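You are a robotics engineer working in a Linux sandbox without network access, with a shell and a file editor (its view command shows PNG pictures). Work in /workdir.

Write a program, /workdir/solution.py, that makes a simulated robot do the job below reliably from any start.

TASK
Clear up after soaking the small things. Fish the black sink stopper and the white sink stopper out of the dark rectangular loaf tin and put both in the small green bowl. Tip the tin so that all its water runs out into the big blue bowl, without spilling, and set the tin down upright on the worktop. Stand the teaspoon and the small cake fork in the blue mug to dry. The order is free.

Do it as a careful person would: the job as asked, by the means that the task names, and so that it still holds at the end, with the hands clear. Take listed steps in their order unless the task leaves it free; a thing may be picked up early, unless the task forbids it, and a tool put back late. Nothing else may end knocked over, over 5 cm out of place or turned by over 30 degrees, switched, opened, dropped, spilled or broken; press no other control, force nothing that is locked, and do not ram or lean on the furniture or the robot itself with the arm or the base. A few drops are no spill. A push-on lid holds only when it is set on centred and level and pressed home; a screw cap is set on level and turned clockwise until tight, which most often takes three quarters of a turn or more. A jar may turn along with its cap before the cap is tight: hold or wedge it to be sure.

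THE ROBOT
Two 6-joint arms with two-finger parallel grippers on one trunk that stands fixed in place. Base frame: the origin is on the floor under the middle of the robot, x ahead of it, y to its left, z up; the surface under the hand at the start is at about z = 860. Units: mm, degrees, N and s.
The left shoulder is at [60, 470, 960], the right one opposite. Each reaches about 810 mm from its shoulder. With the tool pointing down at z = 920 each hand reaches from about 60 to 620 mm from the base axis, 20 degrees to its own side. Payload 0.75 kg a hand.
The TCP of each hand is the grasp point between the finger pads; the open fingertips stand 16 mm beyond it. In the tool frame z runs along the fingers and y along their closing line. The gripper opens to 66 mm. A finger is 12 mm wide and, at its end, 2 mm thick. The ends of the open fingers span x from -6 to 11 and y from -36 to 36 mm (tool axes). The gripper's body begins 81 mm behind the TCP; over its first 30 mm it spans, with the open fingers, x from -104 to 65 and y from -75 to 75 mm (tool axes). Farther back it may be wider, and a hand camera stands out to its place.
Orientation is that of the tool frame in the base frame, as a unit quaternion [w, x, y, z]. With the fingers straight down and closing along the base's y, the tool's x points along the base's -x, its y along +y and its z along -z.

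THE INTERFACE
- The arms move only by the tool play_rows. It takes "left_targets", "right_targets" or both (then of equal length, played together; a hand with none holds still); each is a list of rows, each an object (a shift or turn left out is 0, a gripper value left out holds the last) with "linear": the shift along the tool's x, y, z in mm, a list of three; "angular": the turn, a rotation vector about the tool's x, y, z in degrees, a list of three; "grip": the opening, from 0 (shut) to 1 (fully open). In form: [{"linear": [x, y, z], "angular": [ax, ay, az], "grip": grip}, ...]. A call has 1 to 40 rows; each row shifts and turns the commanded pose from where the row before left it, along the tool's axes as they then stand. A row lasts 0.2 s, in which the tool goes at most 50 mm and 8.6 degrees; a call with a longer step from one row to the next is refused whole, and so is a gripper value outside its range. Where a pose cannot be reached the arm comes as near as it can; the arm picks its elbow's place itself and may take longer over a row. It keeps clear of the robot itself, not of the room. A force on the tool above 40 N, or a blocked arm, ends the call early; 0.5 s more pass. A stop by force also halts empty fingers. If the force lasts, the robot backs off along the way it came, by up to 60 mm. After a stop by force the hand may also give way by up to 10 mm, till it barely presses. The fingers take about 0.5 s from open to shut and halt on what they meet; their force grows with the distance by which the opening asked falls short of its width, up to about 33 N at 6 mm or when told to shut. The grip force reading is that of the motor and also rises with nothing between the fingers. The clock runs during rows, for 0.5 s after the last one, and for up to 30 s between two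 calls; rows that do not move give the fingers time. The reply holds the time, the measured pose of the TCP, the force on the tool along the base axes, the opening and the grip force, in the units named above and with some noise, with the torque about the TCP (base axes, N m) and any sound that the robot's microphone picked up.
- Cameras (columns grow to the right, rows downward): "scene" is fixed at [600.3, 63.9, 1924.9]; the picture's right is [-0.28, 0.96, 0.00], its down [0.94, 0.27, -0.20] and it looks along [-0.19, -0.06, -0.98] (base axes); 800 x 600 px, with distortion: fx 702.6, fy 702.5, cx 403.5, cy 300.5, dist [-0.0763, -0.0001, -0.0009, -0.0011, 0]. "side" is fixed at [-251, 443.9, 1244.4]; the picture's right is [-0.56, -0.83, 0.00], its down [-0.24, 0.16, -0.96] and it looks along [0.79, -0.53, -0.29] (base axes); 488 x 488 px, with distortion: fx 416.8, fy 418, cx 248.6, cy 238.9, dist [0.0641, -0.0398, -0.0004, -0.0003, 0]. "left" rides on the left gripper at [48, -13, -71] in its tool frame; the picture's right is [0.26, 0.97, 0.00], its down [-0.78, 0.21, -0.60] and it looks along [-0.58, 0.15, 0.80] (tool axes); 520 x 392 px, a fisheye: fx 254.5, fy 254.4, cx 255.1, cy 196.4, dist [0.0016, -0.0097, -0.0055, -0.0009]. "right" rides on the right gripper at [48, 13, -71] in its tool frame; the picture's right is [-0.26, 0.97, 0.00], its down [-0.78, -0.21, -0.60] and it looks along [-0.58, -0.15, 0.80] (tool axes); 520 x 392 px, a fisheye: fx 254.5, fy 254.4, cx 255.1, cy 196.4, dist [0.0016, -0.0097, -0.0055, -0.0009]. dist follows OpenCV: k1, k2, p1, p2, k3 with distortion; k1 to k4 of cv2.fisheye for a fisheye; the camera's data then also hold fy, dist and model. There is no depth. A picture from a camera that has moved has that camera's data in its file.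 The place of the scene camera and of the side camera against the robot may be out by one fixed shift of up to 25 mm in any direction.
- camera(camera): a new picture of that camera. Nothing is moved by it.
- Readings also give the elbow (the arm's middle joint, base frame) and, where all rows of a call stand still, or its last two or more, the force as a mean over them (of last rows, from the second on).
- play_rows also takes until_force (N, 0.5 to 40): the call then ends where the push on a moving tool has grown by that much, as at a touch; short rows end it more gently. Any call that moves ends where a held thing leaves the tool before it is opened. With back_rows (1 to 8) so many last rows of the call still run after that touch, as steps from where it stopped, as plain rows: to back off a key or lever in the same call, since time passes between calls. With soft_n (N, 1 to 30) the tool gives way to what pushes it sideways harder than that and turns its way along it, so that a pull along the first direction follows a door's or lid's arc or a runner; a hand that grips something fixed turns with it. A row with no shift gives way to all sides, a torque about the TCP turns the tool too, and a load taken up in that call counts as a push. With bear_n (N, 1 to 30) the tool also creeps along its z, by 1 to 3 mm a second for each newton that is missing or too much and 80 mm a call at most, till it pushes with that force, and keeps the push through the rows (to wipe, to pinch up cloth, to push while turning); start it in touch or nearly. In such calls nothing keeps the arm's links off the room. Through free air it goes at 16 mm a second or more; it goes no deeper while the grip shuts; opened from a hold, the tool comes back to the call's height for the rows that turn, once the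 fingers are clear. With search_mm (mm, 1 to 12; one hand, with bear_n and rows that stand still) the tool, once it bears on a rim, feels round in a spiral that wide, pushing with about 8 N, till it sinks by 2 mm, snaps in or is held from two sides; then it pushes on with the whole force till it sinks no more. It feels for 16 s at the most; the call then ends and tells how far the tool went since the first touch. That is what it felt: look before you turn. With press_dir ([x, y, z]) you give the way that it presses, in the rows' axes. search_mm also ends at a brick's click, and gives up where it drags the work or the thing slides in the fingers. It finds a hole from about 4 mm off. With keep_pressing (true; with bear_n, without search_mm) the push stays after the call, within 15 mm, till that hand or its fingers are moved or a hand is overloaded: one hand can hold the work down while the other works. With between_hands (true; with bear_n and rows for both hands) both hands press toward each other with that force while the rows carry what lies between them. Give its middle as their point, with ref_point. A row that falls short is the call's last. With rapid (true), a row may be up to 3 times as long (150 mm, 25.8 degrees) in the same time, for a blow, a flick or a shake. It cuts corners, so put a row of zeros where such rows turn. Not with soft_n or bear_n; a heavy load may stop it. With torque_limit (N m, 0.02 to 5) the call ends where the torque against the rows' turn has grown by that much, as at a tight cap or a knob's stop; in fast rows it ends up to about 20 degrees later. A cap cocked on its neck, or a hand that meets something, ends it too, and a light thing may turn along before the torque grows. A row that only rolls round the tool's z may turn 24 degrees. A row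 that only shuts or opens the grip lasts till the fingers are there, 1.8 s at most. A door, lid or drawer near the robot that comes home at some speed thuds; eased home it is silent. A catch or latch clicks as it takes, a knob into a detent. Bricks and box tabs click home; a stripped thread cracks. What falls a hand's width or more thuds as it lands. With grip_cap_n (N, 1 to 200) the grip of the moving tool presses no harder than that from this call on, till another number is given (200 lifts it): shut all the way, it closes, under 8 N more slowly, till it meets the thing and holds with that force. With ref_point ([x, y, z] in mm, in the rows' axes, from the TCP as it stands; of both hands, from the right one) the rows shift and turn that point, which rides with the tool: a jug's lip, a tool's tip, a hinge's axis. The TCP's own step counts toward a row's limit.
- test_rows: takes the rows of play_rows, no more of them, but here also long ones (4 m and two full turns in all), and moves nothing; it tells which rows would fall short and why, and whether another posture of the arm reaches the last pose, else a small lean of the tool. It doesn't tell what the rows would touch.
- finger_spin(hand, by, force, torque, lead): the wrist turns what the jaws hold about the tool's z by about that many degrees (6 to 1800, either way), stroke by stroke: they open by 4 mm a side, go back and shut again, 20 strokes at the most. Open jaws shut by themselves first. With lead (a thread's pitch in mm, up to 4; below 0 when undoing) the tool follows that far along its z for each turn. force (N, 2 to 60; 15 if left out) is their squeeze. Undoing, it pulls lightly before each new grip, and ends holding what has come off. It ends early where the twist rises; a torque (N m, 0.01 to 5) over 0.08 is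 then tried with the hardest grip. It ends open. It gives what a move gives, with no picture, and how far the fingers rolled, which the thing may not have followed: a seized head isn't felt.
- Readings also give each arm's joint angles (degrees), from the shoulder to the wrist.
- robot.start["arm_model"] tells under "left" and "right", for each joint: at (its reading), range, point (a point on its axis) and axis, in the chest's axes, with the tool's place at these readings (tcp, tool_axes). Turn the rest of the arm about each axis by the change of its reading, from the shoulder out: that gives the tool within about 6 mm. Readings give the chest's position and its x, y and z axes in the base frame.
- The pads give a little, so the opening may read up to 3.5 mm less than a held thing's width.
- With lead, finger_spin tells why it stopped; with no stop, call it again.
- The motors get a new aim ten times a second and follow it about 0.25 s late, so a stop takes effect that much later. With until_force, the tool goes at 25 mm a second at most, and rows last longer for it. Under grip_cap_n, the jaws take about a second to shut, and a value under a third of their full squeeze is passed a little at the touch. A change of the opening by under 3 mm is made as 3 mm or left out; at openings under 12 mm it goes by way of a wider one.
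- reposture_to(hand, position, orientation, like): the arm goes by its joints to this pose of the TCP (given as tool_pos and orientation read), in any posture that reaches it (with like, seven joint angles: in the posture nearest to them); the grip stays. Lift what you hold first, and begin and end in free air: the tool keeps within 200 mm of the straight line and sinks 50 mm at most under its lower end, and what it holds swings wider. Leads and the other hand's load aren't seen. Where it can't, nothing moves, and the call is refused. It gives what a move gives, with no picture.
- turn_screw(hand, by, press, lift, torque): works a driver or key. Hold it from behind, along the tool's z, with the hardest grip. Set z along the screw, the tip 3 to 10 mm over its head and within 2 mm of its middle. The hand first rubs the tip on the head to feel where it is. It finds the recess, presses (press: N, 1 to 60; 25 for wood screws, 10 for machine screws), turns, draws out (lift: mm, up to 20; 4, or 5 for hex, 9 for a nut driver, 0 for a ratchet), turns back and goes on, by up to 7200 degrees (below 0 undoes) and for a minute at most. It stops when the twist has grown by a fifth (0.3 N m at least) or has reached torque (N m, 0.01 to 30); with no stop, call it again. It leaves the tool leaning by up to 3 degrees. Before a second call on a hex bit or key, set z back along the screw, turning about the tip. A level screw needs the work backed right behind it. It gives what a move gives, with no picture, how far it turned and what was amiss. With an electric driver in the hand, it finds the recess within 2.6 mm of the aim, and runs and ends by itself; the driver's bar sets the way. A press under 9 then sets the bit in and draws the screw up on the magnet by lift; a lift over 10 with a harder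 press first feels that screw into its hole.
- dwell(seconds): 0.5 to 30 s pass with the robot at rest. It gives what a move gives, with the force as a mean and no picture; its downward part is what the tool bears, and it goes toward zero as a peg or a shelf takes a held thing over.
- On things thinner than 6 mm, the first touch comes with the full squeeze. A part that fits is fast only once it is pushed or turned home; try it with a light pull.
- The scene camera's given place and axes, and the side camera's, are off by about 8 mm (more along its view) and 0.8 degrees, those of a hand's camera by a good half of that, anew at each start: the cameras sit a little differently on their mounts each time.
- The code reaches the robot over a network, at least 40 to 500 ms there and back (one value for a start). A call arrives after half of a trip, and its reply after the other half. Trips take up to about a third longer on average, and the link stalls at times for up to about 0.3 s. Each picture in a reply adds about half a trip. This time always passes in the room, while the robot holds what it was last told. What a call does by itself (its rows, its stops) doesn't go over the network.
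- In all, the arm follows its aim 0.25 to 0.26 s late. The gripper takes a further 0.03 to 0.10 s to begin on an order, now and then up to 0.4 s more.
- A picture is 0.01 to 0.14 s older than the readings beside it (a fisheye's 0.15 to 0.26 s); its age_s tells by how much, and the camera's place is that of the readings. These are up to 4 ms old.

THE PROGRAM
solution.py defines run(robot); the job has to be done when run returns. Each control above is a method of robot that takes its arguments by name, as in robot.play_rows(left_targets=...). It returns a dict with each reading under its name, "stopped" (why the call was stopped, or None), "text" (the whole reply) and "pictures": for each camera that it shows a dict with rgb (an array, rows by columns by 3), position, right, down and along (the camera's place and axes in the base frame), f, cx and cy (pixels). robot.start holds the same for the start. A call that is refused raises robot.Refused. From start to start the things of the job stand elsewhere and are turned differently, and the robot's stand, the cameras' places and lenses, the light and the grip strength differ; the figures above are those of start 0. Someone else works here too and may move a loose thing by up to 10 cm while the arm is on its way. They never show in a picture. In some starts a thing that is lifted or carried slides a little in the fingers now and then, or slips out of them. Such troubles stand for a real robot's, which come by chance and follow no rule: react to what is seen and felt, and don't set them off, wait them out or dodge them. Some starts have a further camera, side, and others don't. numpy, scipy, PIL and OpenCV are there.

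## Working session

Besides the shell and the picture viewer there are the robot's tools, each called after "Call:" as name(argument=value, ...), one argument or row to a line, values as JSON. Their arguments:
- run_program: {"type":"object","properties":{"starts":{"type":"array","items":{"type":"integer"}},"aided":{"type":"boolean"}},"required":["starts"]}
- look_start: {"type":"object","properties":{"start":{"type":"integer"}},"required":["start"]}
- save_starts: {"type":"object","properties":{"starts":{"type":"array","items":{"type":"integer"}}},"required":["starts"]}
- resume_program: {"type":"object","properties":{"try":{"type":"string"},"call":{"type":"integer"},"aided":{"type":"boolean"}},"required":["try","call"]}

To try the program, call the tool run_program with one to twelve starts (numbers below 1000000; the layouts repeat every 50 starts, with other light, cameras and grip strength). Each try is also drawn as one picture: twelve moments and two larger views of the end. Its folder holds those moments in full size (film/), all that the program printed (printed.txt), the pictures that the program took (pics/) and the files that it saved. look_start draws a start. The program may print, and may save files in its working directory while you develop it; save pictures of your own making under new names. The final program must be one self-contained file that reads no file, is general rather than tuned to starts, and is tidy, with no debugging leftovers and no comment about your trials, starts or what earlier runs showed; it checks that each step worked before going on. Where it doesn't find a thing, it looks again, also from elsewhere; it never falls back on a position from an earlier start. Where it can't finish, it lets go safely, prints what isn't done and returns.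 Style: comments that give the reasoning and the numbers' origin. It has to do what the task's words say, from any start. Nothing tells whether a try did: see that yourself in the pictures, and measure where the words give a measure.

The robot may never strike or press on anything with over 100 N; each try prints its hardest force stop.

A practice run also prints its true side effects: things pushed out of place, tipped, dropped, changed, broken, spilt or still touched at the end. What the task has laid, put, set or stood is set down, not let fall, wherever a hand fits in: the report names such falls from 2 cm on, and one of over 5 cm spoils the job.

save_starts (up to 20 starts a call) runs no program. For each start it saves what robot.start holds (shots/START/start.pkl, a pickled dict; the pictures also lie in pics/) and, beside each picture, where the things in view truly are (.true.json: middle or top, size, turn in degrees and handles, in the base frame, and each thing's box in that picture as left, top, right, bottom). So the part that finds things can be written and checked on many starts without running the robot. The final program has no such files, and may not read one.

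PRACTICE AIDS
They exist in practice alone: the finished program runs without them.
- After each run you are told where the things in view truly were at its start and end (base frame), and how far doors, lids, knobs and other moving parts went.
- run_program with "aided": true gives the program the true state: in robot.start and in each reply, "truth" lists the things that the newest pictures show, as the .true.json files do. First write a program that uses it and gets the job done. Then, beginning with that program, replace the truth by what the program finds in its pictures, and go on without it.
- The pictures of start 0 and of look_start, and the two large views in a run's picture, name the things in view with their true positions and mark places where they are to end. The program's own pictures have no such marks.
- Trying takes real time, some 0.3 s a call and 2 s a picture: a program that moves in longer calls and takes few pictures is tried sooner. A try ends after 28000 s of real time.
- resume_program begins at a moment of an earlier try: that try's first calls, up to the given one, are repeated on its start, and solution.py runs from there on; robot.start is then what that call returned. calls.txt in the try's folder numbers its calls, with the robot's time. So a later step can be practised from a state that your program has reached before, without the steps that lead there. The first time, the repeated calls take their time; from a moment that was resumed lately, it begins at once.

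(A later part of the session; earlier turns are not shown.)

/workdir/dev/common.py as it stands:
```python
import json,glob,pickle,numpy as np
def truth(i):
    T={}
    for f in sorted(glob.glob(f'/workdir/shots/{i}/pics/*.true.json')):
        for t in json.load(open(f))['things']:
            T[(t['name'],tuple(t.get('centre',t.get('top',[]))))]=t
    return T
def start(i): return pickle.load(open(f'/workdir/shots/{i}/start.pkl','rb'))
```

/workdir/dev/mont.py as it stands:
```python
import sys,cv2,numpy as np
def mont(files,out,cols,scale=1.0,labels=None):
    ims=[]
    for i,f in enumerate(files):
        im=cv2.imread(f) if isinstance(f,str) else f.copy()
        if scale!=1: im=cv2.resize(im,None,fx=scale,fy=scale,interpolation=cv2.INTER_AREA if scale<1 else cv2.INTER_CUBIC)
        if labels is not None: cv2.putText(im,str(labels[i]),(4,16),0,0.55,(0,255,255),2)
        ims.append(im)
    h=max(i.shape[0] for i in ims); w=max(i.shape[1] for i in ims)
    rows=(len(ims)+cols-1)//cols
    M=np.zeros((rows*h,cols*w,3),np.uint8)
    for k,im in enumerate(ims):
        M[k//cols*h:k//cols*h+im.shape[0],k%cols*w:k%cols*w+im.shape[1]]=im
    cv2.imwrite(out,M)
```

View /workdir/runs/003_start0/film.png

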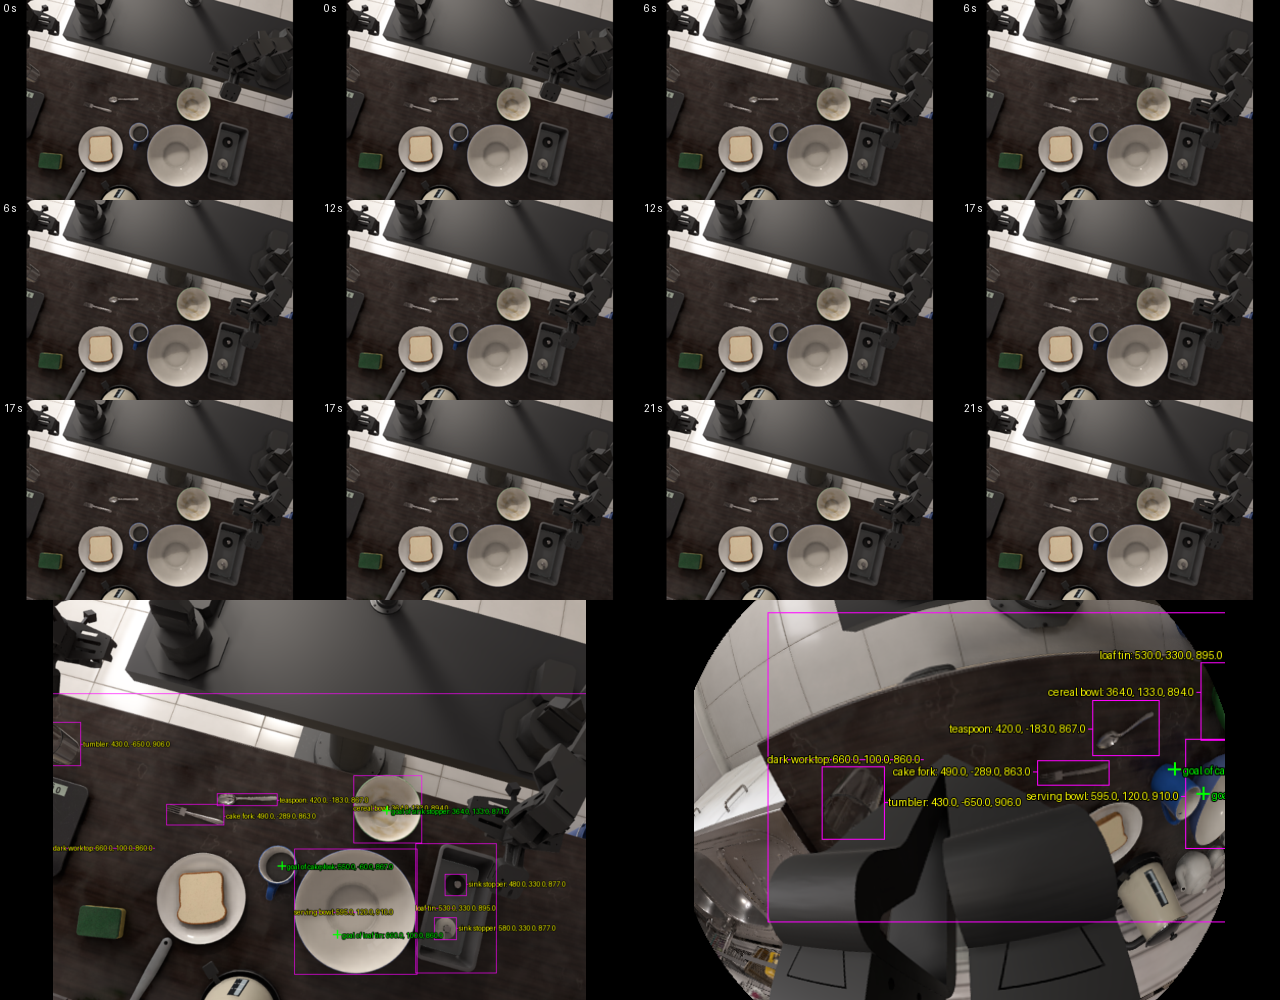

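```bash
cd /workdir/dev; python3 -c "
from common import *
from mont import *
r=[1,2,4,5,9,10]
mont([f'../shots/{i}/pics/000_left.png' for i in r]+['../runs/003_start0/pics/021_left.png','../runs/003_start0/pics/025_left.png','../runs/003_start0/pics/026_right.png'],'z.png',3,1.25,r+[0,0,0])
from scipy.spatial.transform import Rotation as Ro
for i in range(0,40,4):
    s=start(i)
    for h in('left','right'):
        p=s['pictures'][h]; R=Ro.from_quat(s[h+'_orientation'],scalar_first=True).as_matrix()
        print(i,h,np.round(R.T@(p['position']-s[h+'_tool_pos']),1),np.round(R.T@p['along'],3),p['f'],p['fy'],p['cx'],p['cy'],p['dist'],p['rgb'].shape)
"
```

```text
0 left [ 47.8 -12.3 -69.7] [-0.577  0.154  0.802] 254.5 254.4 255.1 196.4 [ 0.0016 -0.0097 -0.0055 -0.0009] (392, 520, 3)
0 right [ 47.3  12.9 -70.6] [-0.575 -0.153  0.804] 254.5 254.4 255.1 196.4 [ 0.0016 -0.0097 -0.0055 -0.0009] (392, 520, 3)
4 left [ 48.5 -12.7 -70.1] [-0.579  0.154  0.801] 254.5 254.4 255.1 196.4 [ 0.0016 -0.0097 -0.0055 -0.0009] (392, 520, 3)
4 right [ 48.3  13.4 -70.7] [-0.578 -0.152  0.802] 254.5 254.4 255.1 196.4 [ 0.0016 -0.0097 -0.0055 -0.0009] (392, 520, 3)
8 left [ 48.2 -13.1 -70. ] [-0.578  0.154  0.801] 254.5 254.4 255.1 196.4 [ 0.0016 -0.0097 -0.0055 -0.0009] (392, 520, 3)
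8 right [ 48.7  13.2 -70.4] [-0.578 -0.152  0.802] 254.5 254.4 255.1 196.4 [ 0.0016 -0.0097 -0.0055 -0.0009] (392, 520, 3)
12 left [ 48.5 -13.  -69.8] [-0.576  0.153  0.803] 254.5 254.4 255.1 196.4 [ 0.0016 -0.0097 -0.0055 -0.0009] (392, 520, 3)
12 right [ 48.8  13.4 -70.2] [-0.576 -0.154  0.803] 254.5 254.4 255.1 196.4 [ 0.0016 -0.0097 -0.0055 -0.0009] (392, 520, 3)
16 left [ 48.7 -12.7 -69.9] [-0.577  0.153  0.802] 254.5 254.4 255.1 196.4 [ 0.0016 -0.0097 -0.0055 -0.0009] (392, 520, 3)
16 right [ 48.3  13.4 -70.4] [-0.578 -0.153  0.802] 254.5 254.4 255.1 196.4 [ 0.0016 -0.0097 -0.0055 -0.0009] (392, 520, 3)
20 left [ 48.2 -13.  -69.8] [-0.578  0.154  0.801] 254.5 254.4 255.1 196.4 [ 0.0016 -0.0097 -0.0055 -0.0009] (392, 520, 3)
20 right [ 49.   12.6 -70.3] [-0.578 -0.151  0.802] 254.5 254.4 255.1 196.4 [ 0.0016 -0.0097 -0.0055 -0.0009] (392, 520, 3)
24 left [ 47.8 -12.4 -69.9] [-0.579  0.151  0.802] 254.5 254.4 255.1 196.4 [ 0.0016 -0.0097 -0.0055 -0.0009] (392, 520, 3)
24 right [ 47.2  12.4 -70.4] [-0.578 -0.153  0.801] 254.5 254.4 255.1 196.4 [ 0.0016 -0.0097 -0.0055 -0.0009] (392, 520, 3)
28 left [ 48.4 -12.7 -70. ] [-0.576  0.155  0.803] 254.5 254.4 255.1 196.4 [ 0.0016 -0.0097 -0.0055 -0.0009] (392, 520, 3)
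28 right [ 48.5  13.4 -70.5] [-0.576 -0.151  0.804] 254.5 254.4 255.1 196.4 [ 0.0016 -0.0097 -0.0055 -0.0009] (392, 520, 3)
32 left [ 47.7 -12.8 -70.1] [-0.578  0.153  0.801] 254.5 254.4 255.1 196.4 [ 0.0016 -0.0097 -0.0055 -0.0009] (392, 520, 3)
32 right [ 47.4  12.2 -70.6] [-0.578 -0.152  0.802] 254.5 254.4 255.1 196.4 [ 0.0016 -0.0097 -0.0055 -0.0009] (392, 520, 3)
36 left [ 48.5 -12.8 -70.1] [-0.579  0.154  0.801] 254.5 254.4 255.1 196.4 [ 0.0016 -0.0097 -0.0055 -0.0009] (392, 520, 3)
36 right [ 48.6  13.5 -70.2] [-0.579 -0.152  0.801] 254.5 254.4 255.1 196.4 [ 0.0016 -0.0097 -0.0055 -0.0009] (392, 520, 3)
```

View /workdir/dev/z.png

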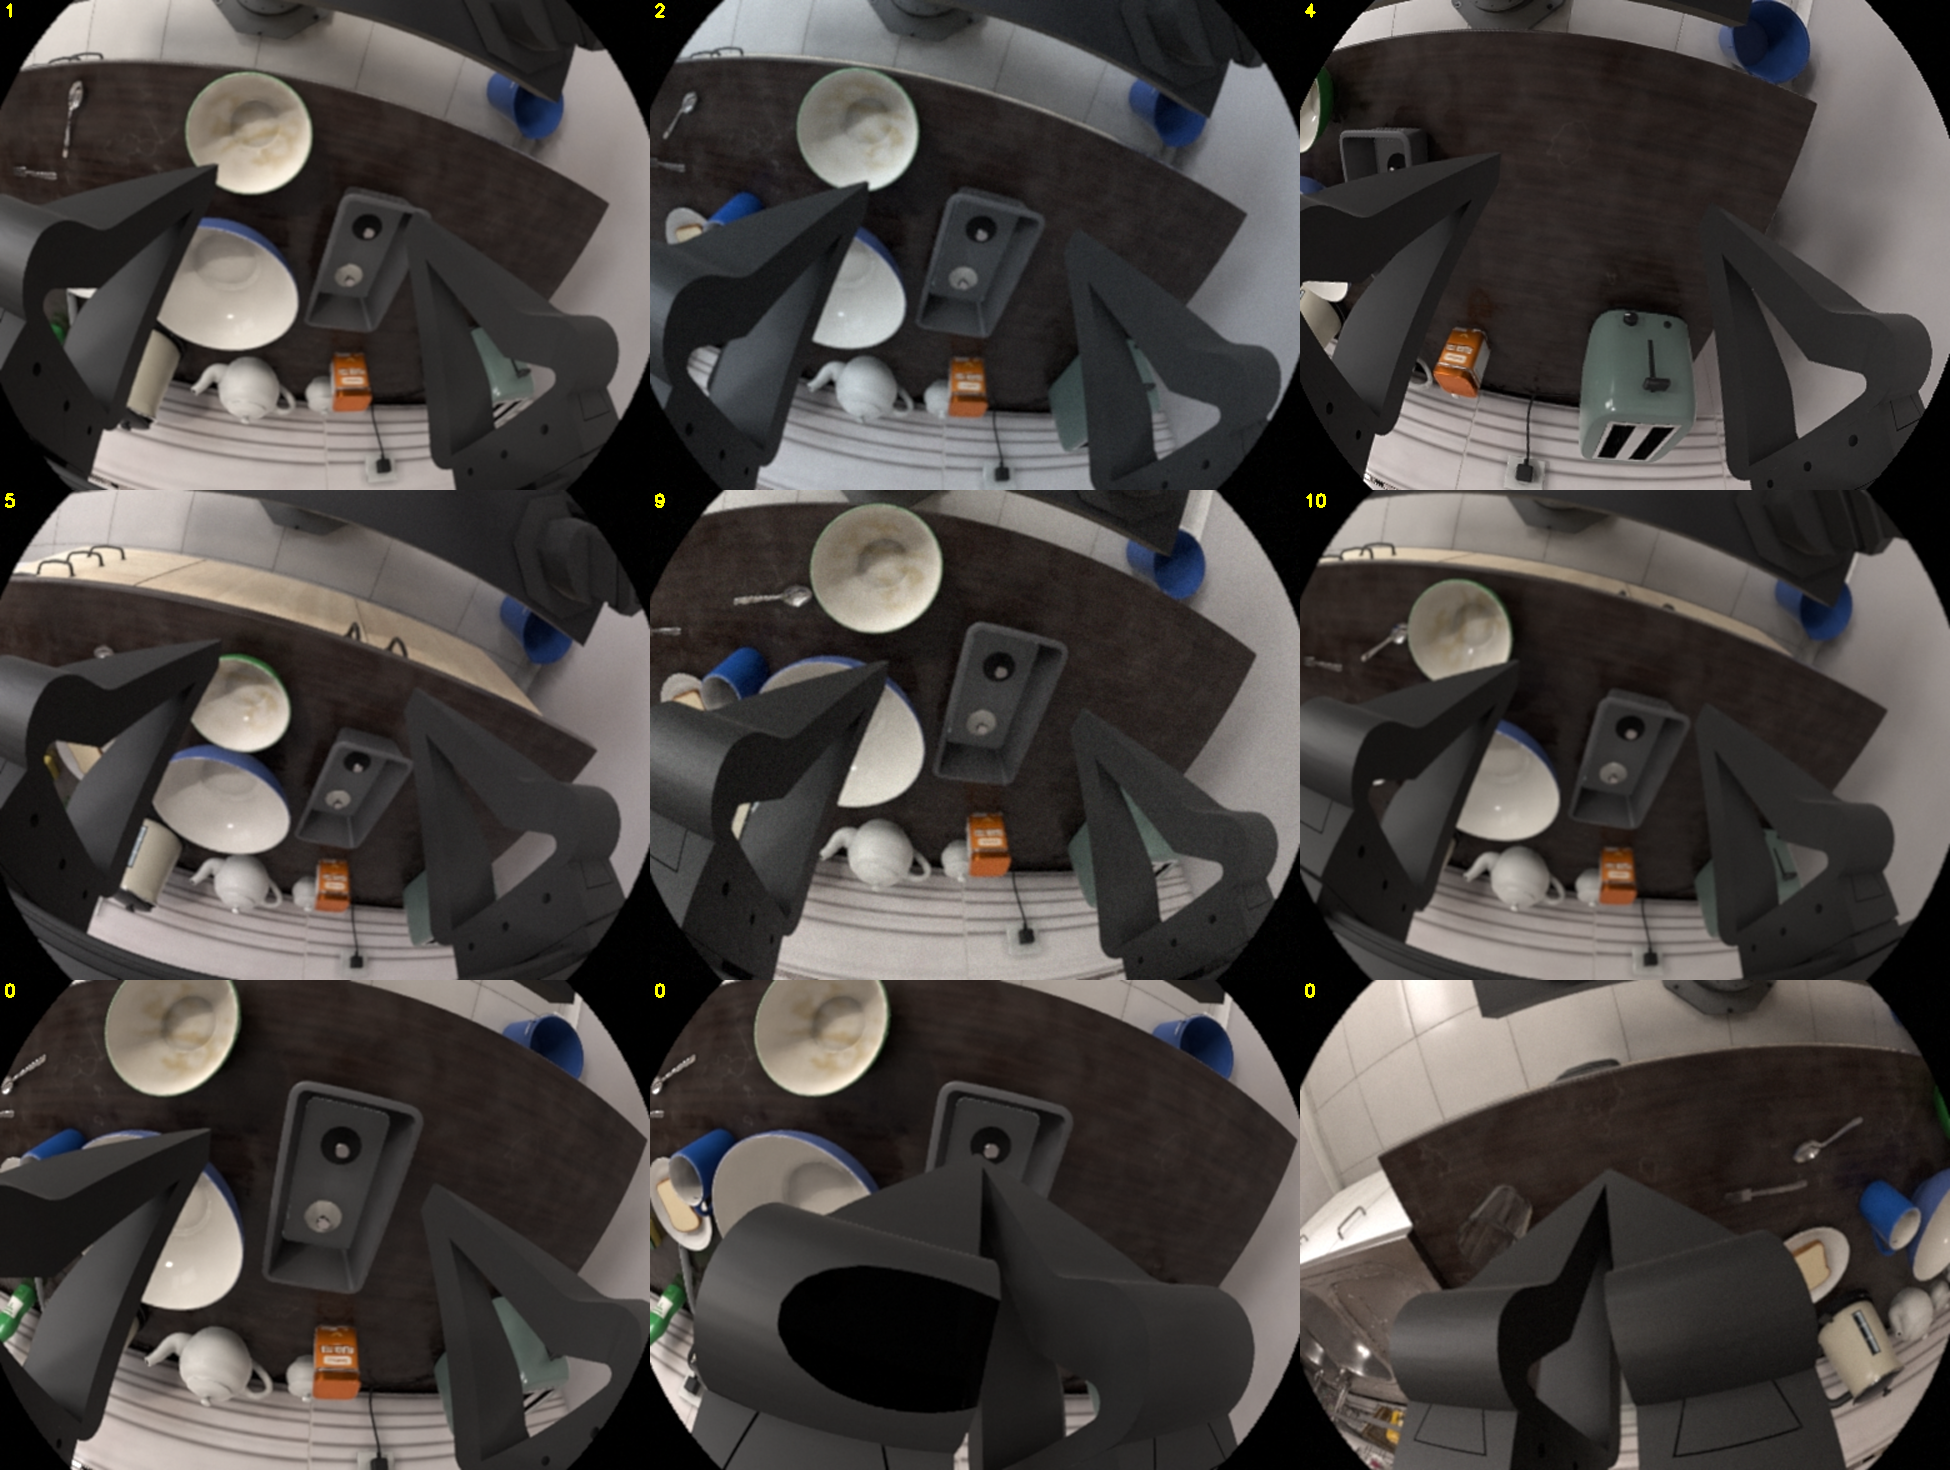

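```bash
cd /workdir/dev; cat > base.py <<'E'
import numpy as np, cv2, pickle, time
from scipy.spatial.transform import Rotation
from scipy.optimize import least_squares
np.set_printoptions(precision=1, suppress=True, linewidth=200)
UP=np.array([0.,0,1])
def rot(v): return cv2.Rodrigues(np.radians(np.asarray(v,float)))[0]
def rotvec(R): return np.degrees(Rotation.from_matrix(R).as_rotvec())
def rz(a): return rot([0,0,a])
def ry(a): return rot([0,a,0])
def rx(a): return rot([a,0,0])
def unit(v): return v/np.linalg.norm(v,axis=-1,keepdims=True)
DOWN=np.diag([-1.,1,-1])
def tool(yaw,lean=0,roll=0):
    "fingers down, leaning by lean toward heading yaw; roll about own z"
    return rz(yaw)@ry(-lean)@DOWN@rz(roll)
class View:
    def __init__(s,pic):
        s.rgb=pic.get('rgb'); s.p=np.array(pic['position'],float)
        R=np.array([pic['right'],pic['down'],pic['along']],float).T
        u,_,vt=np.linalg.svd(R); s.R=u@vt
        s.f=np.array([pic['f'],pic.get('fy',pic['f'])]); s.c=np.array([pic['cx'],pic['cy']])
        s.k=np.array(pic.get('dist',[0]*5),float); s.fish=pic.get('model')=='fisheye'
    def pix(s,Q):
        x,y,z=Q[...,0],Q[...,1],Q[...,2]; k=s.k
        if s.fish:
            r=np.hypot(x,y)+1e-9; t=np.minimum(np.arctan2(r,z),1.45); t2=t*t
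            g=t*(1+t2*(k[0]+t2*(k[1]+t2*(k[2]+t2*k[3]))))/r
            return np.stack([x*g,y*g],-1)*s.f+s.c
        z=np.maximum(z,1e-3); x=x/z; y=y/z; r2=np.minimum(x*x+y*y,2.0)
        g=1+r2*(k[0]+r2*(k[1]+r2*k[4]))
        return np.stack([x*g+2*k[2]*x*y+k[3]*(r2+2*x*x),y*g+k[2]*(r2+2*y*y)+2*k[3]*x*y],-1)*s.f+s.c
    def project(s,P): return s.pix((np.asarray(P,float)-s.p)@s.R)
    def ray_cam(s,uv):
        uv=np.asarray(uv,float); K=np.array([[s.f[0],0,s.c[0]],[0,s.f[1],s.c[1]],[0,0,1]])
        fn=cv2.fisheye.undistortPoints if s.fish else cv2.undistortPoints
        xy=fn(uv.reshape(-1,1,2),K,s.k).reshape(uv.shape)
        return unit(np.concatenate([xy,np.ones(xy.shape[:-1]+(1,))],-1))
    def on_plane(s,uv,z):
        d=s.ray_cam(uv)@s.R.T
        return s.p+d*((z-s.p[2])/d[...,2:])
class Arm:
    def __init__(s,robot,side):
        s.robot=robot; s.side=side; s.read(robot.start); s.resync()
        s.sh=np.array([60.,470 if side=='left' else -470,960])
    def read(s,r):
        h=s.side; s.r=r
        s.p=np.array(r[h+'_tool_pos'],float); s.R=Rotation.from_quat(r[h+'_orientation'],scalar_first=True).as_matrix()
        s.force=np.array(r[h+'_contact_force']); s.width=r[h+'_grip_width']; s.q=np.array(r[h+'_joint angles'])[[0,1,3,4,5,6]]
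        s.mom=np.array(r[h+'_moment'])
    def resync(s): s.cp,s.cR=s.p.copy(),s.R.copy()
    def az(s,p): return np.degrees(np.arctan2(p[1]-s.sh[1],p[0]-s.sh[0]))
    def play(s,poses,grip=None,still=0,**kw):
        rows=[]; p,R=s.cp,s.cR
        for P,Q in poses:
            rows.append({'linear':list(map(float,R.T@(P-p))),'angular':list(map(float,rotvec(R.T@Q)))}); p,R=P,Q
        rows+=[{} for _ in range(still)]
        if grip is not None: rows[0]['grip']=float(np.clip(grip/66,0,1))
        for i in range(0,len(rows),40):
            r=s.robot.play_rows(**{s.side+'_targets':rows[i:i+40]},**kw); s.read(r)
            if r['stopped']:
                print('STOP',r['stopped']); s.resync(); return r
        s.cp,s.cR=p,R
        return r
    def line(s,a,b,step=35,turn=7):
        d=b[0]-a[0]; w=rotvec(a[1].T@b[1]); n=int(max(1,np.ceil(np.linalg.norm(d)/step),np.ceil(np.linalg.norm(w)/turn)))
        return [(a[0]+d*t,a[1]@rot(w*t)) for t in np.arange(1,n+1)/n]
    def go(s,p,R=None,step=35,turn=7,**kw):
        R=s.cR if R is None else R
        return s.play(s.line((s.cp,s.cR),(np.array(p,float),R),step,turn),**kw)
    def grip(s,w,still=1,**kw): return s.play([],grip=w,still=still,**kw)
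    def show(s,tag=''):
        print(tag,'t',s.r['t'],'p',s.p,'lag',s.p-s.cp,rotvec(s.R@s.cR.T),'F',s.force,'M',s.r[s.side+'_moment'],'w',s.width,s.r[s.side+'_grasp_force'],'q',s.q, [l for l in s.r['text'].split('\n') if not l.startswith(('t:','left','right','chest'))])
LOG=[]
def snap(robot,cam,arms,tag=''):
    r=robot.camera(camera=cam)
    LOG.append(dict(tag=tag,cam=cam,pic=r['pictures'][cam],truth=r.get('truth'),arms={a.side:dict(p=a.p.copy(),R=a.R.copy(),q=a.q.copy(),w=a.width,F=a.force.copy()) for a in arms}))
    return r
def dump(): pickle.dump(LOG,open('log.pkl','wb'))
def thing(r,name): return [t for t in r['truth'] if t['name']==name]
E
cat > exp1.py <<'E'
def run(robot):
    L=Arm(robot,'left'); Rr=Arm(robot,'right'); A=[L,Rr]
    snap(robot,'scene',A)
    big=np.array(thing(robot.start,'serving bowl')[0]['centre']); tin=np.array(thing(robot.start,'loaf tin')[0]['centre'])
    def at(a,p,lean,roll=0,dyaw=0,tag=''):
        p=np.array(p,float); a.go(p,tool(a.az(p)+dyaw,lean,roll),still=2); a.show(tag); snap(robot,a.side,A,tag)
    # fingers in front of the bright bowl at several openings
    at(L,[big[0]-30,big[1]+20,1030],25,tag='bowl66')
    for w in (50,35,20,8,0):
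        L.grip(w,still=3); L.show('w'); snap(robot,'left',A,f'bowl{w}')
    L.grip(66,still=3)
    for dx,dy,z,lean,roll,dyaw in [(-50,0,1080,0,0,0),(-50,0,1000,0,0,0),(-50,0,1000,0,40,0),(-50,0,1000,0,-40,0),(-50,0,1000,0,-90,0),(-50,0,1000,20,0,0),(-100,-100,1050,20,0,0),(-100,-100,1050,0,0,0),(-100,-200,1050,0,0,0),(-100,-100,1050,20,0,30),(-100,-100,1050,20,0,-30),(-50,0,1000,0,0,0)]:
        at(L,[tin[0]+dx,tin[1]+dy,z],lean,roll,dyaw)
    L.go([300,470,1150],tool(0))
    for p,lean,roll in [((400,-200,1080),0,0),((430,-150,1050),20,0),((430,-150,1050),20,60),((430,-150,1050),20,120),((430,-150,1050),20,170),((480,-100,1100),45,170),((520,-80,1100),60,170),((480,-100,1100),45,0)]:
        at(Rr,p,lean,roll)
    at(Rr,[big[0]-60,big[1]-70,1050],55,170,tag='bowl66')
    for w in (50,35,20,8,0):
        Rr.grip(w,still=3); Rr.show('w'); snap(robot,'right',A,f'bowl{w}')
    snap(robot,'scene',A)
    dump()
E
cat base.py exp1.py > ../solution.py
```

```text
(no output)
```

Call:
run_program(
  starts=[0,1],
  aided=true,
)

```text
start 0: the program ran to its end; ended at 87 s after 68 calls; force stops 0; side effects: none; picture: runs/004_start0/film.png
truly, at the start (base frame, mm): sink stopper middle [480.0, 330.0, 877.0], turned -90.0 degrees; cereal bowl middle [364.0, 133.0, 894.0], turned 78.0 degrees; sink stopper middle [580.0, 330.0, 877.0], turned -90.0 degrees; loaf tin middle [530.0, 330.0, 895.0], turned 0.0 degrees; serving bowl middle [595.0, 120.0, 910.0], turned -90.0 degrees; dark worktop top [660.0, 100.0, 860.0], turned -90.0 degrees; teaspoon middle [420.0, -183.0, 867.0], turned -72.0 degrees; blue mug top [550.0, -60.0, 867.0], turned 0.0 degrees; cake fork middle [490.0, -289.0, 863.0], turned 0.0 degrees; tumbler middle [430.0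, -650.0, 906.0], turned -90.0 degrees
truly, at the end (base frame, mm): sink stopper middle [480.0, 330.0, 877.0], turned -90.0 degrees; cereal bowl middle [364.0, 133.0, 894.0], turned 78.0 degrees; sink stopper middle [580.0, 330.0, 877.0], turned -90.0 degrees; loaf tin middle [530.0, 330.0, 895.0], turned 0.0 degrees; serving bowl middle [595.0, 120.0, 910.0], turned -90.0 degrees; dark worktop top [660.0, 100.0, 860.0], turned -90.0 degrees; teaspoon middle [420.0, -183.0, 867.0], turned -72.0 degrees; blue mug top [550.0, -60.0, 867.0], turned 0.0 degrees; cake fork middle [490.0, -289.0, 863.0], turned 0.0 degrees; mug middle [568.0, -60.0, 907.0], turned 0.0 degrees; slice of bread middle [664.0, -211.0, 873.0]; side plate middle [665.0, -210.0, 870.0], turned -90.0 degrees; kettle switch middle [802.0, -138.0, 898.0], turned to 0.0 degrees (shut 0.0, open 14.0); kettle lid middle [876.0, -56.0, 1075.0], turned to -0.0 degrees (shut 0.0, open 82.0); kettle middle [885.0, -83.0, 974.0], turned -70.0 degrees; kettle base middle [874.0, -53.0, 871.0], turned -70.0 degrees
truly, parts that move: kettle lid turns from 0 (shut) to 82 (open) degrees: -0 at the start, -0 to -0 on the way, -0 at the end; kettle switch turns from 0 (shut) to 14 (open) degrees: 0 at the start, 0 to 0 on the way, 0 at the end; kitchen scale tare button slides from 0 (shut) to 2 (open) mm: -0 at the start, -0 to -0 on the way, -0 at the end; toaster browning dial turns from 0 (shut) to 250 (open) degrees: 100 at the start, 100 to 100 on the way, 100 at the end
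t 45.5 p [ 476.7  330.7 1002.4] lag [-3.3  0.7  2.4] [-0.5  0.1 -0.3] F [-17.8   5.9  -6.4] M [-0.17, -0.25, -0.08] w 65.7 0.1 q [18.3 16.1 79.5  0.5 84.3 -0.6] []
 t 50.9 p [ 399.3 -202.5 1077.3] lag [-0.7 -2.5 -2.7] [-0.4 -0.  -0.4] F [-13.4 -11.9  -9.8] M [0.19, -0.37, -0.11] w 66.1 0.1 q [38.4 15.2 66.6 -0.3 98.5  0.3] []
 t 52.8 p [ 431.6 -149.7 1034.5] lag [  1.6   0.3 -15.5] [-1.6  1.4 -0.4] F [15.4 13.3  4.6] M [-0.38, 0.26, -0.04] w 66.1 0.0 q [41.  13.8 78.7 -0.5 69.7  0.5] []
 t 55.9 p [ 430.7 -148.4 1035. ] lag [  0.7   1.6 -15. ] [-1.6  1.1  0.2] F [ 7.3  5.3 -0.7] M [-0.06, 0.08, 0.03] w 66.1 0.2 q [41.1 13.7 78.7 -0.4 69.5 60. ] []
 t 59.0 p [ 431.2 -148.8 1035.8] lag [  1.2   1.2 -14.2] [-1.5  1.   0.1] F [ 2.8  0.9 -4.2] M [0.08, -0.04, 0.02] w 66.1 0.2 q [ 41.1  13.6  78.7  -0.5  69.4 120.2] []
 t 61.9 p [ 430.2 -148.5 1037. ] lag [  0.2   1.5 -13. ] [-1.5  1.1  0.1] F [-3.3 -3.3 -7.7] M [0.31, -0.26, 0.02] w 66.1 0.0 q [ 41.1  13.6  78.5  -0.3  69.7 170. ] []
 t 64.0 p [ 482.6  -98.2 1083.6] lag [  2.6   1.8 -16.4] [-1.5  1.2 -0.2] F [-2.7 -1.9 -4.9] M [-0.28, 0.24, 0.01] w 66.1 0.0 q [ 41.5  13.3  78.4  -0.5  45.2 170.2] []
 t 65.9 p [ 520.1  -79.3 1102.1] lag [0.1 0.7 2.1] [-0.4  0.   0.1] F [0.7 1.6 5.7] M [-0.18, 0.38, 0.02] w 66.1 0.0 q [ 40.4  14.5  81.7  -0.5  24.  170.2] []
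 t 72.2 p [ 482.9  -96.8 1080.4] lag [  2.9   3.2 -19.6] [-1.6  1.6 -0.3] F [16.1 13.4  5.1] M [-0.17, 0.35, 0.0] w 66.1 0.1 q [41.5 13.6 78.4 -0.5 45.2  0.6] []
bowl66 t 78.3 p [ 535.2   48.8 1043.7] lag [ 0.2 -1.2 -6.3] [-0.7  0.4 -0.1] F [-18.7 -20.4  -5.4] M [0.26, -0.14, 0.05] w 66.1 0.0 q [ 47.6  41.   46.5  -0.2  38.3 170. ] []
w t 80.0 p [ 535.6   48.9 1044.2] lag [ 0.6 -1.1 -5.8] [-0.8  0.3 -0.1] F [-17.1 -20.6  -6. ] M [0.33, -0.19, 0.05] w 50.2 0.0 q [ 47.6  41.1  46.2  -0.5  38.5 170.1] []
w t 81.7 p [ 535.4   49.2 1044.2] lag [ 0.4 -0.8 -5.8] [-1.   0.2 -0.1] F [-10.9 -12.8  -3. ] M [0.28, -0.19, 0.03] w 35.0 0.1 q [ 47.7  41.2  46.1  -0.8  38.6 170.3] []
w t 83.2 p [ 535.2   49.5 1044.2] lag [ 0.2 -0.5 -5.8] [-0.8  0.2 -0.2] F [-11.8 -13.1  -2.5] M [-0.22, 0.04, -0.02] w 20.1 0.0 q [ 47.7  41.2  46.   -0.8  38.6 170.4] []
w t 84.9 p [ 535.6   49.6 1044.3] lag [ 0.6 -0.4 -5.7] [-1.   0.2 -0.4] F [-1.2 -1.5  2.2] M [-0.12, 0.17, 0.02] w 8.0 0.0 q [ 47.7  41.3  45.7  -1.1  38.8 170.6] []
w t 86.4 p [ 534.4   50.9 1044.3] lag [-0.6  0.9 -5.7] [-0.8  0.4  0.2] F [3.1 2.2 5.2] M [-0.37, 0.2, -0.04] w 0.0 25.7 q [ 47.7  41.4  45.8  -0.2  38.7 170. ] []

start 1: the program ran to its end; ended at 86 s after 68 calls; force stops 0; side effects: none; picture: runs/004_start1/film.png
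truly, at the start (base frame, mm): sink stopper middle [480.0, 330.0, 877.0], turned -90.0 degrees; cereal bowl middle [360.0, 137.0, 894.0], turned 113.0 degrees; sink stopper middle [580.0, 330.0, 877.0], turned -90.0 degrees; loaf tin middle [530.0, 330.0, 895.0], turned 0.0 degrees; serving bowl middle [595.0, 120.0, 910.0], turned -90.0 degrees; dark worktop top [660.0, 100.0, 860.0], turned -90.0 degrees; teaspoon middle [385.0, -170.0, 867.0], turned 161.0 degrees; blue mug top [550.0, -60.0, 867.0], turned 0.0 degrees; cake fork middle [490.0, -289.0, 863.0], turned 0.0 degrees; tumbler middle [430.0, -650.0, 906.0], turned -90.0 degrees; kitchen scale tare button middle [524.0, -685.0, 879.0], slid to -0.0 (shut 0.0, open 2.0)
truly, at the end (base frame, mm): sink stopper middle [480.0, 330.0, 877.0], turned -90.0 degrees; cereal bowl middle [360.0, 137.0, 894.0], turned 113.0 degrees; sink stopper middle [580.0, 330.0, 877.0], turned -90.0 degrees; loaf tin middle [530.0, 330.0, 895.0], turned 0.0 degrees; serving bowl middle [595.0, 120.0, 910.0], turned -90.0 degrees; dark worktop top [660.0, 100.0, 860.0], turned -90.0 degrees; teaspoon middle [385.0, -170.0, 867.0], turned 161.0 degrees; blue mug top [550.0, -60.0, 867.0], turned 0.0 degrees; cake fork middle [490.0, -289.0, 863.0], turned 0.0 degrees; mug middle [568.0, -60.0, 907.0], turned 0.0 degrees; slice of bread middle [664.0, -211.0, 873.0]; side plate middle [665.0, -210.0, 870.0], turned -90.0 degrees; kettle lid middle [876.0, -56.0, 1075.0], turned to -0.0 degrees (shut 0.0, open 82.0); kettle switch middle [802.0, -138.0, 898.0], turned to 0.0 degrees (shut 0.0, open 14.0); kettle middle [885.0, -83.0, 974.0], turned -70.0 degrees; kettle base middle [874.0, -53.0, 871.0], turned -70.0 degrees
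truly, parts that move: kitchen scale tare button slides from 0 (shut) to 2 (open) mm: -0 at the start, -0 to -0 on the way, -0 at the end; kettle lid turns from 0 (shut) to 82 (open) degrees: -0 at the start, -0 to -0 on the way, -0 at the end; kettle switch turns from 0 (shut) to 14 (open) degrees: 0 at the start, 0 to 0 on the way, 0 at the end; toaster browning dial turns from 0 (shut) to 250 (open) degrees: 100 at the start, 100 to 100 on the way, 100 at the end
9 p [ 477.2  328.5 1002.3] lag [-2.8 -1.5  2.3] [-0.7 -0.1 -0.3] F [-16.4   4.9  -6.7] M [-0.25, -0.37, -0.04] w 66.0 0.0 q [18.5 16.3 79.3  0.6 84.2 -0.3] []
 t 50.3 p [ 398.4 -199.6 1078.4] lag [-1.6  0.4 -1.6] [-0.4 -0.  -0.4] F [-13.9 -11.8  -8.4] M [-0.01, 0.13, 0.0] w 66.0 0.0 q [38.8 15.5 66.  -0.3 98.8  0.6] []
 t 52.1 p [ 432.3 -149.7 1033.9] lag [  2.3   0.3 -16.1] [-1.8  1.5 -0.3] F [15.7 13.2  4.6] M [-0.38, 0.35, -0.03] w 66.0 0.2 q [40.9 14.1 78.3 -0.5 69.9  0.3] []
 t 55.2 p [ 432.5 -148.7 1033.9] lag [  2.5   1.3 -16.1] [-1.7  1.1  0. ] F [ 7.9  7.9 -0.8] M [0.02, -0.15, 0.0] w 66.0 0.2 q [41.  13.9 78.5 -0.6 69.4 60.1] []
 t 58.2 p [ 431.5 -148.4 1034.5] lag [  1.5   1.6 -15.5] [-1.5  1.2  0.1] F [ 7.3  6.4 -3.1] M [0.26, -0.35, 0.03] w 66.0 0.0 q [ 41.   13.8  78.6  -0.4  69.5 119.9] []
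 t 61.1 p [ 432.  -149.7 1035.1] lag [  2.    0.3 -14.9] [-1.9  1.1  0.2] F [ 4.1  3.7 -4.1] M [0.27, -0.22, 0.04] w 66.0 0.2 q [ 41.   13.8  78.6  -0.8  69.6 170. ] []
 t 63.1 p [ 483.5 -100.8 1081.5] lag [  3.5  -0.8 -18.5] [-2.1  1.4 -0.1] F [9.1 6.4 0.8] M [-0.26, 0.42, -0.02] w 66.0 0.0 q [ 41.2  13.3  78.6  -0.6  45.6 169.9] []
 t 65.0 p [ 519.3  -81.8 1100.9] lag [-0.7 -1.8  0.9] [-0.3 -0.1  0.2] F [-1.7  0.1  6.1] M [-0.36, 0.35, -0.03] w 66.0 0.0 q [ 40.2  14.   82.8   0.2  23.2 169.3] []
 t 71.3 p [ 483.8  -97.  1078.9] lag [  3.8   3.  -21.1] [-1.8  1.5 -0.3] F [12.   9.8  1.1] M [-0.04, 0.2, -0.03] w 66.0 0.0 q [41.5 13.8 78.4 -0.7 45.2  0.5] []
bowl66 t 77.3 p [ 535.9   48.9 1045.2] lag [ 0.9 -1.1 -4.8] [-0.8  0.  -0.1] F [-19.1 -21.4  -7.1] M [0.33, -0.25, 0.02] w 66.0 0.0 q [ 47.6  41.1  46.1  -0.4  38.4 169.9] []
w t 79.0 p [ 535.8   49.  1045.6] lag [ 0.8 -1.  -4.4] [-0.9  0.1  0. ] F [-17.5 -21.   -6.7] M [0.34, -0.26, 0.01] w 49.9 0.1 q [ 47.6  41.2  45.9  -0.4  38.6 169.9] []
w t 80.6 p [ 535.6   49.1 1045.8] lag [ 0.6 -0.9 -4.2] [-0.9  0.1 -0.1] F [-18.5 -21.   -6.4] M [0.31, -0.28, 0.01] w 34.9 0.0 q [ 47.6  41.2  45.7  -0.4  38.9 169.9] []
w t 82.2 p [ 536.1   49.8 1046.2] lag [ 1.1 -0.2 -3.8] [-0.6 -0.   0.1] F [-3.9 -4.4  3. ] M [-0.16, 0.11, -0.01] w 19.9 0.1 q [ 47.6  41.2  45.8  -0.4  38.4 169.9] []
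w t 83.9 p [ 536.1   50.  1046.1] lag [ 1.1  0.  -3.9] [-0.6 -0.   0.1] F [-16.3 -18.4  -5.3] M [0.33, -0.24, 0.02] w 7.9 0.2 q [ 47.6  41.3  45.7  -0.4  38.5 169.9] []
w t 85.5 p [ 536.    50.1 1045.8] lag [ 1.   0.1 -4.2] [-0.7  0.   0. ] F [-3.1 -3.5  1.6] M [0.05, -0.06, 0.0] w 0.0 23.1 q [ 47.6  41.3  45.7  -0.4  38.4 169.9] []
```

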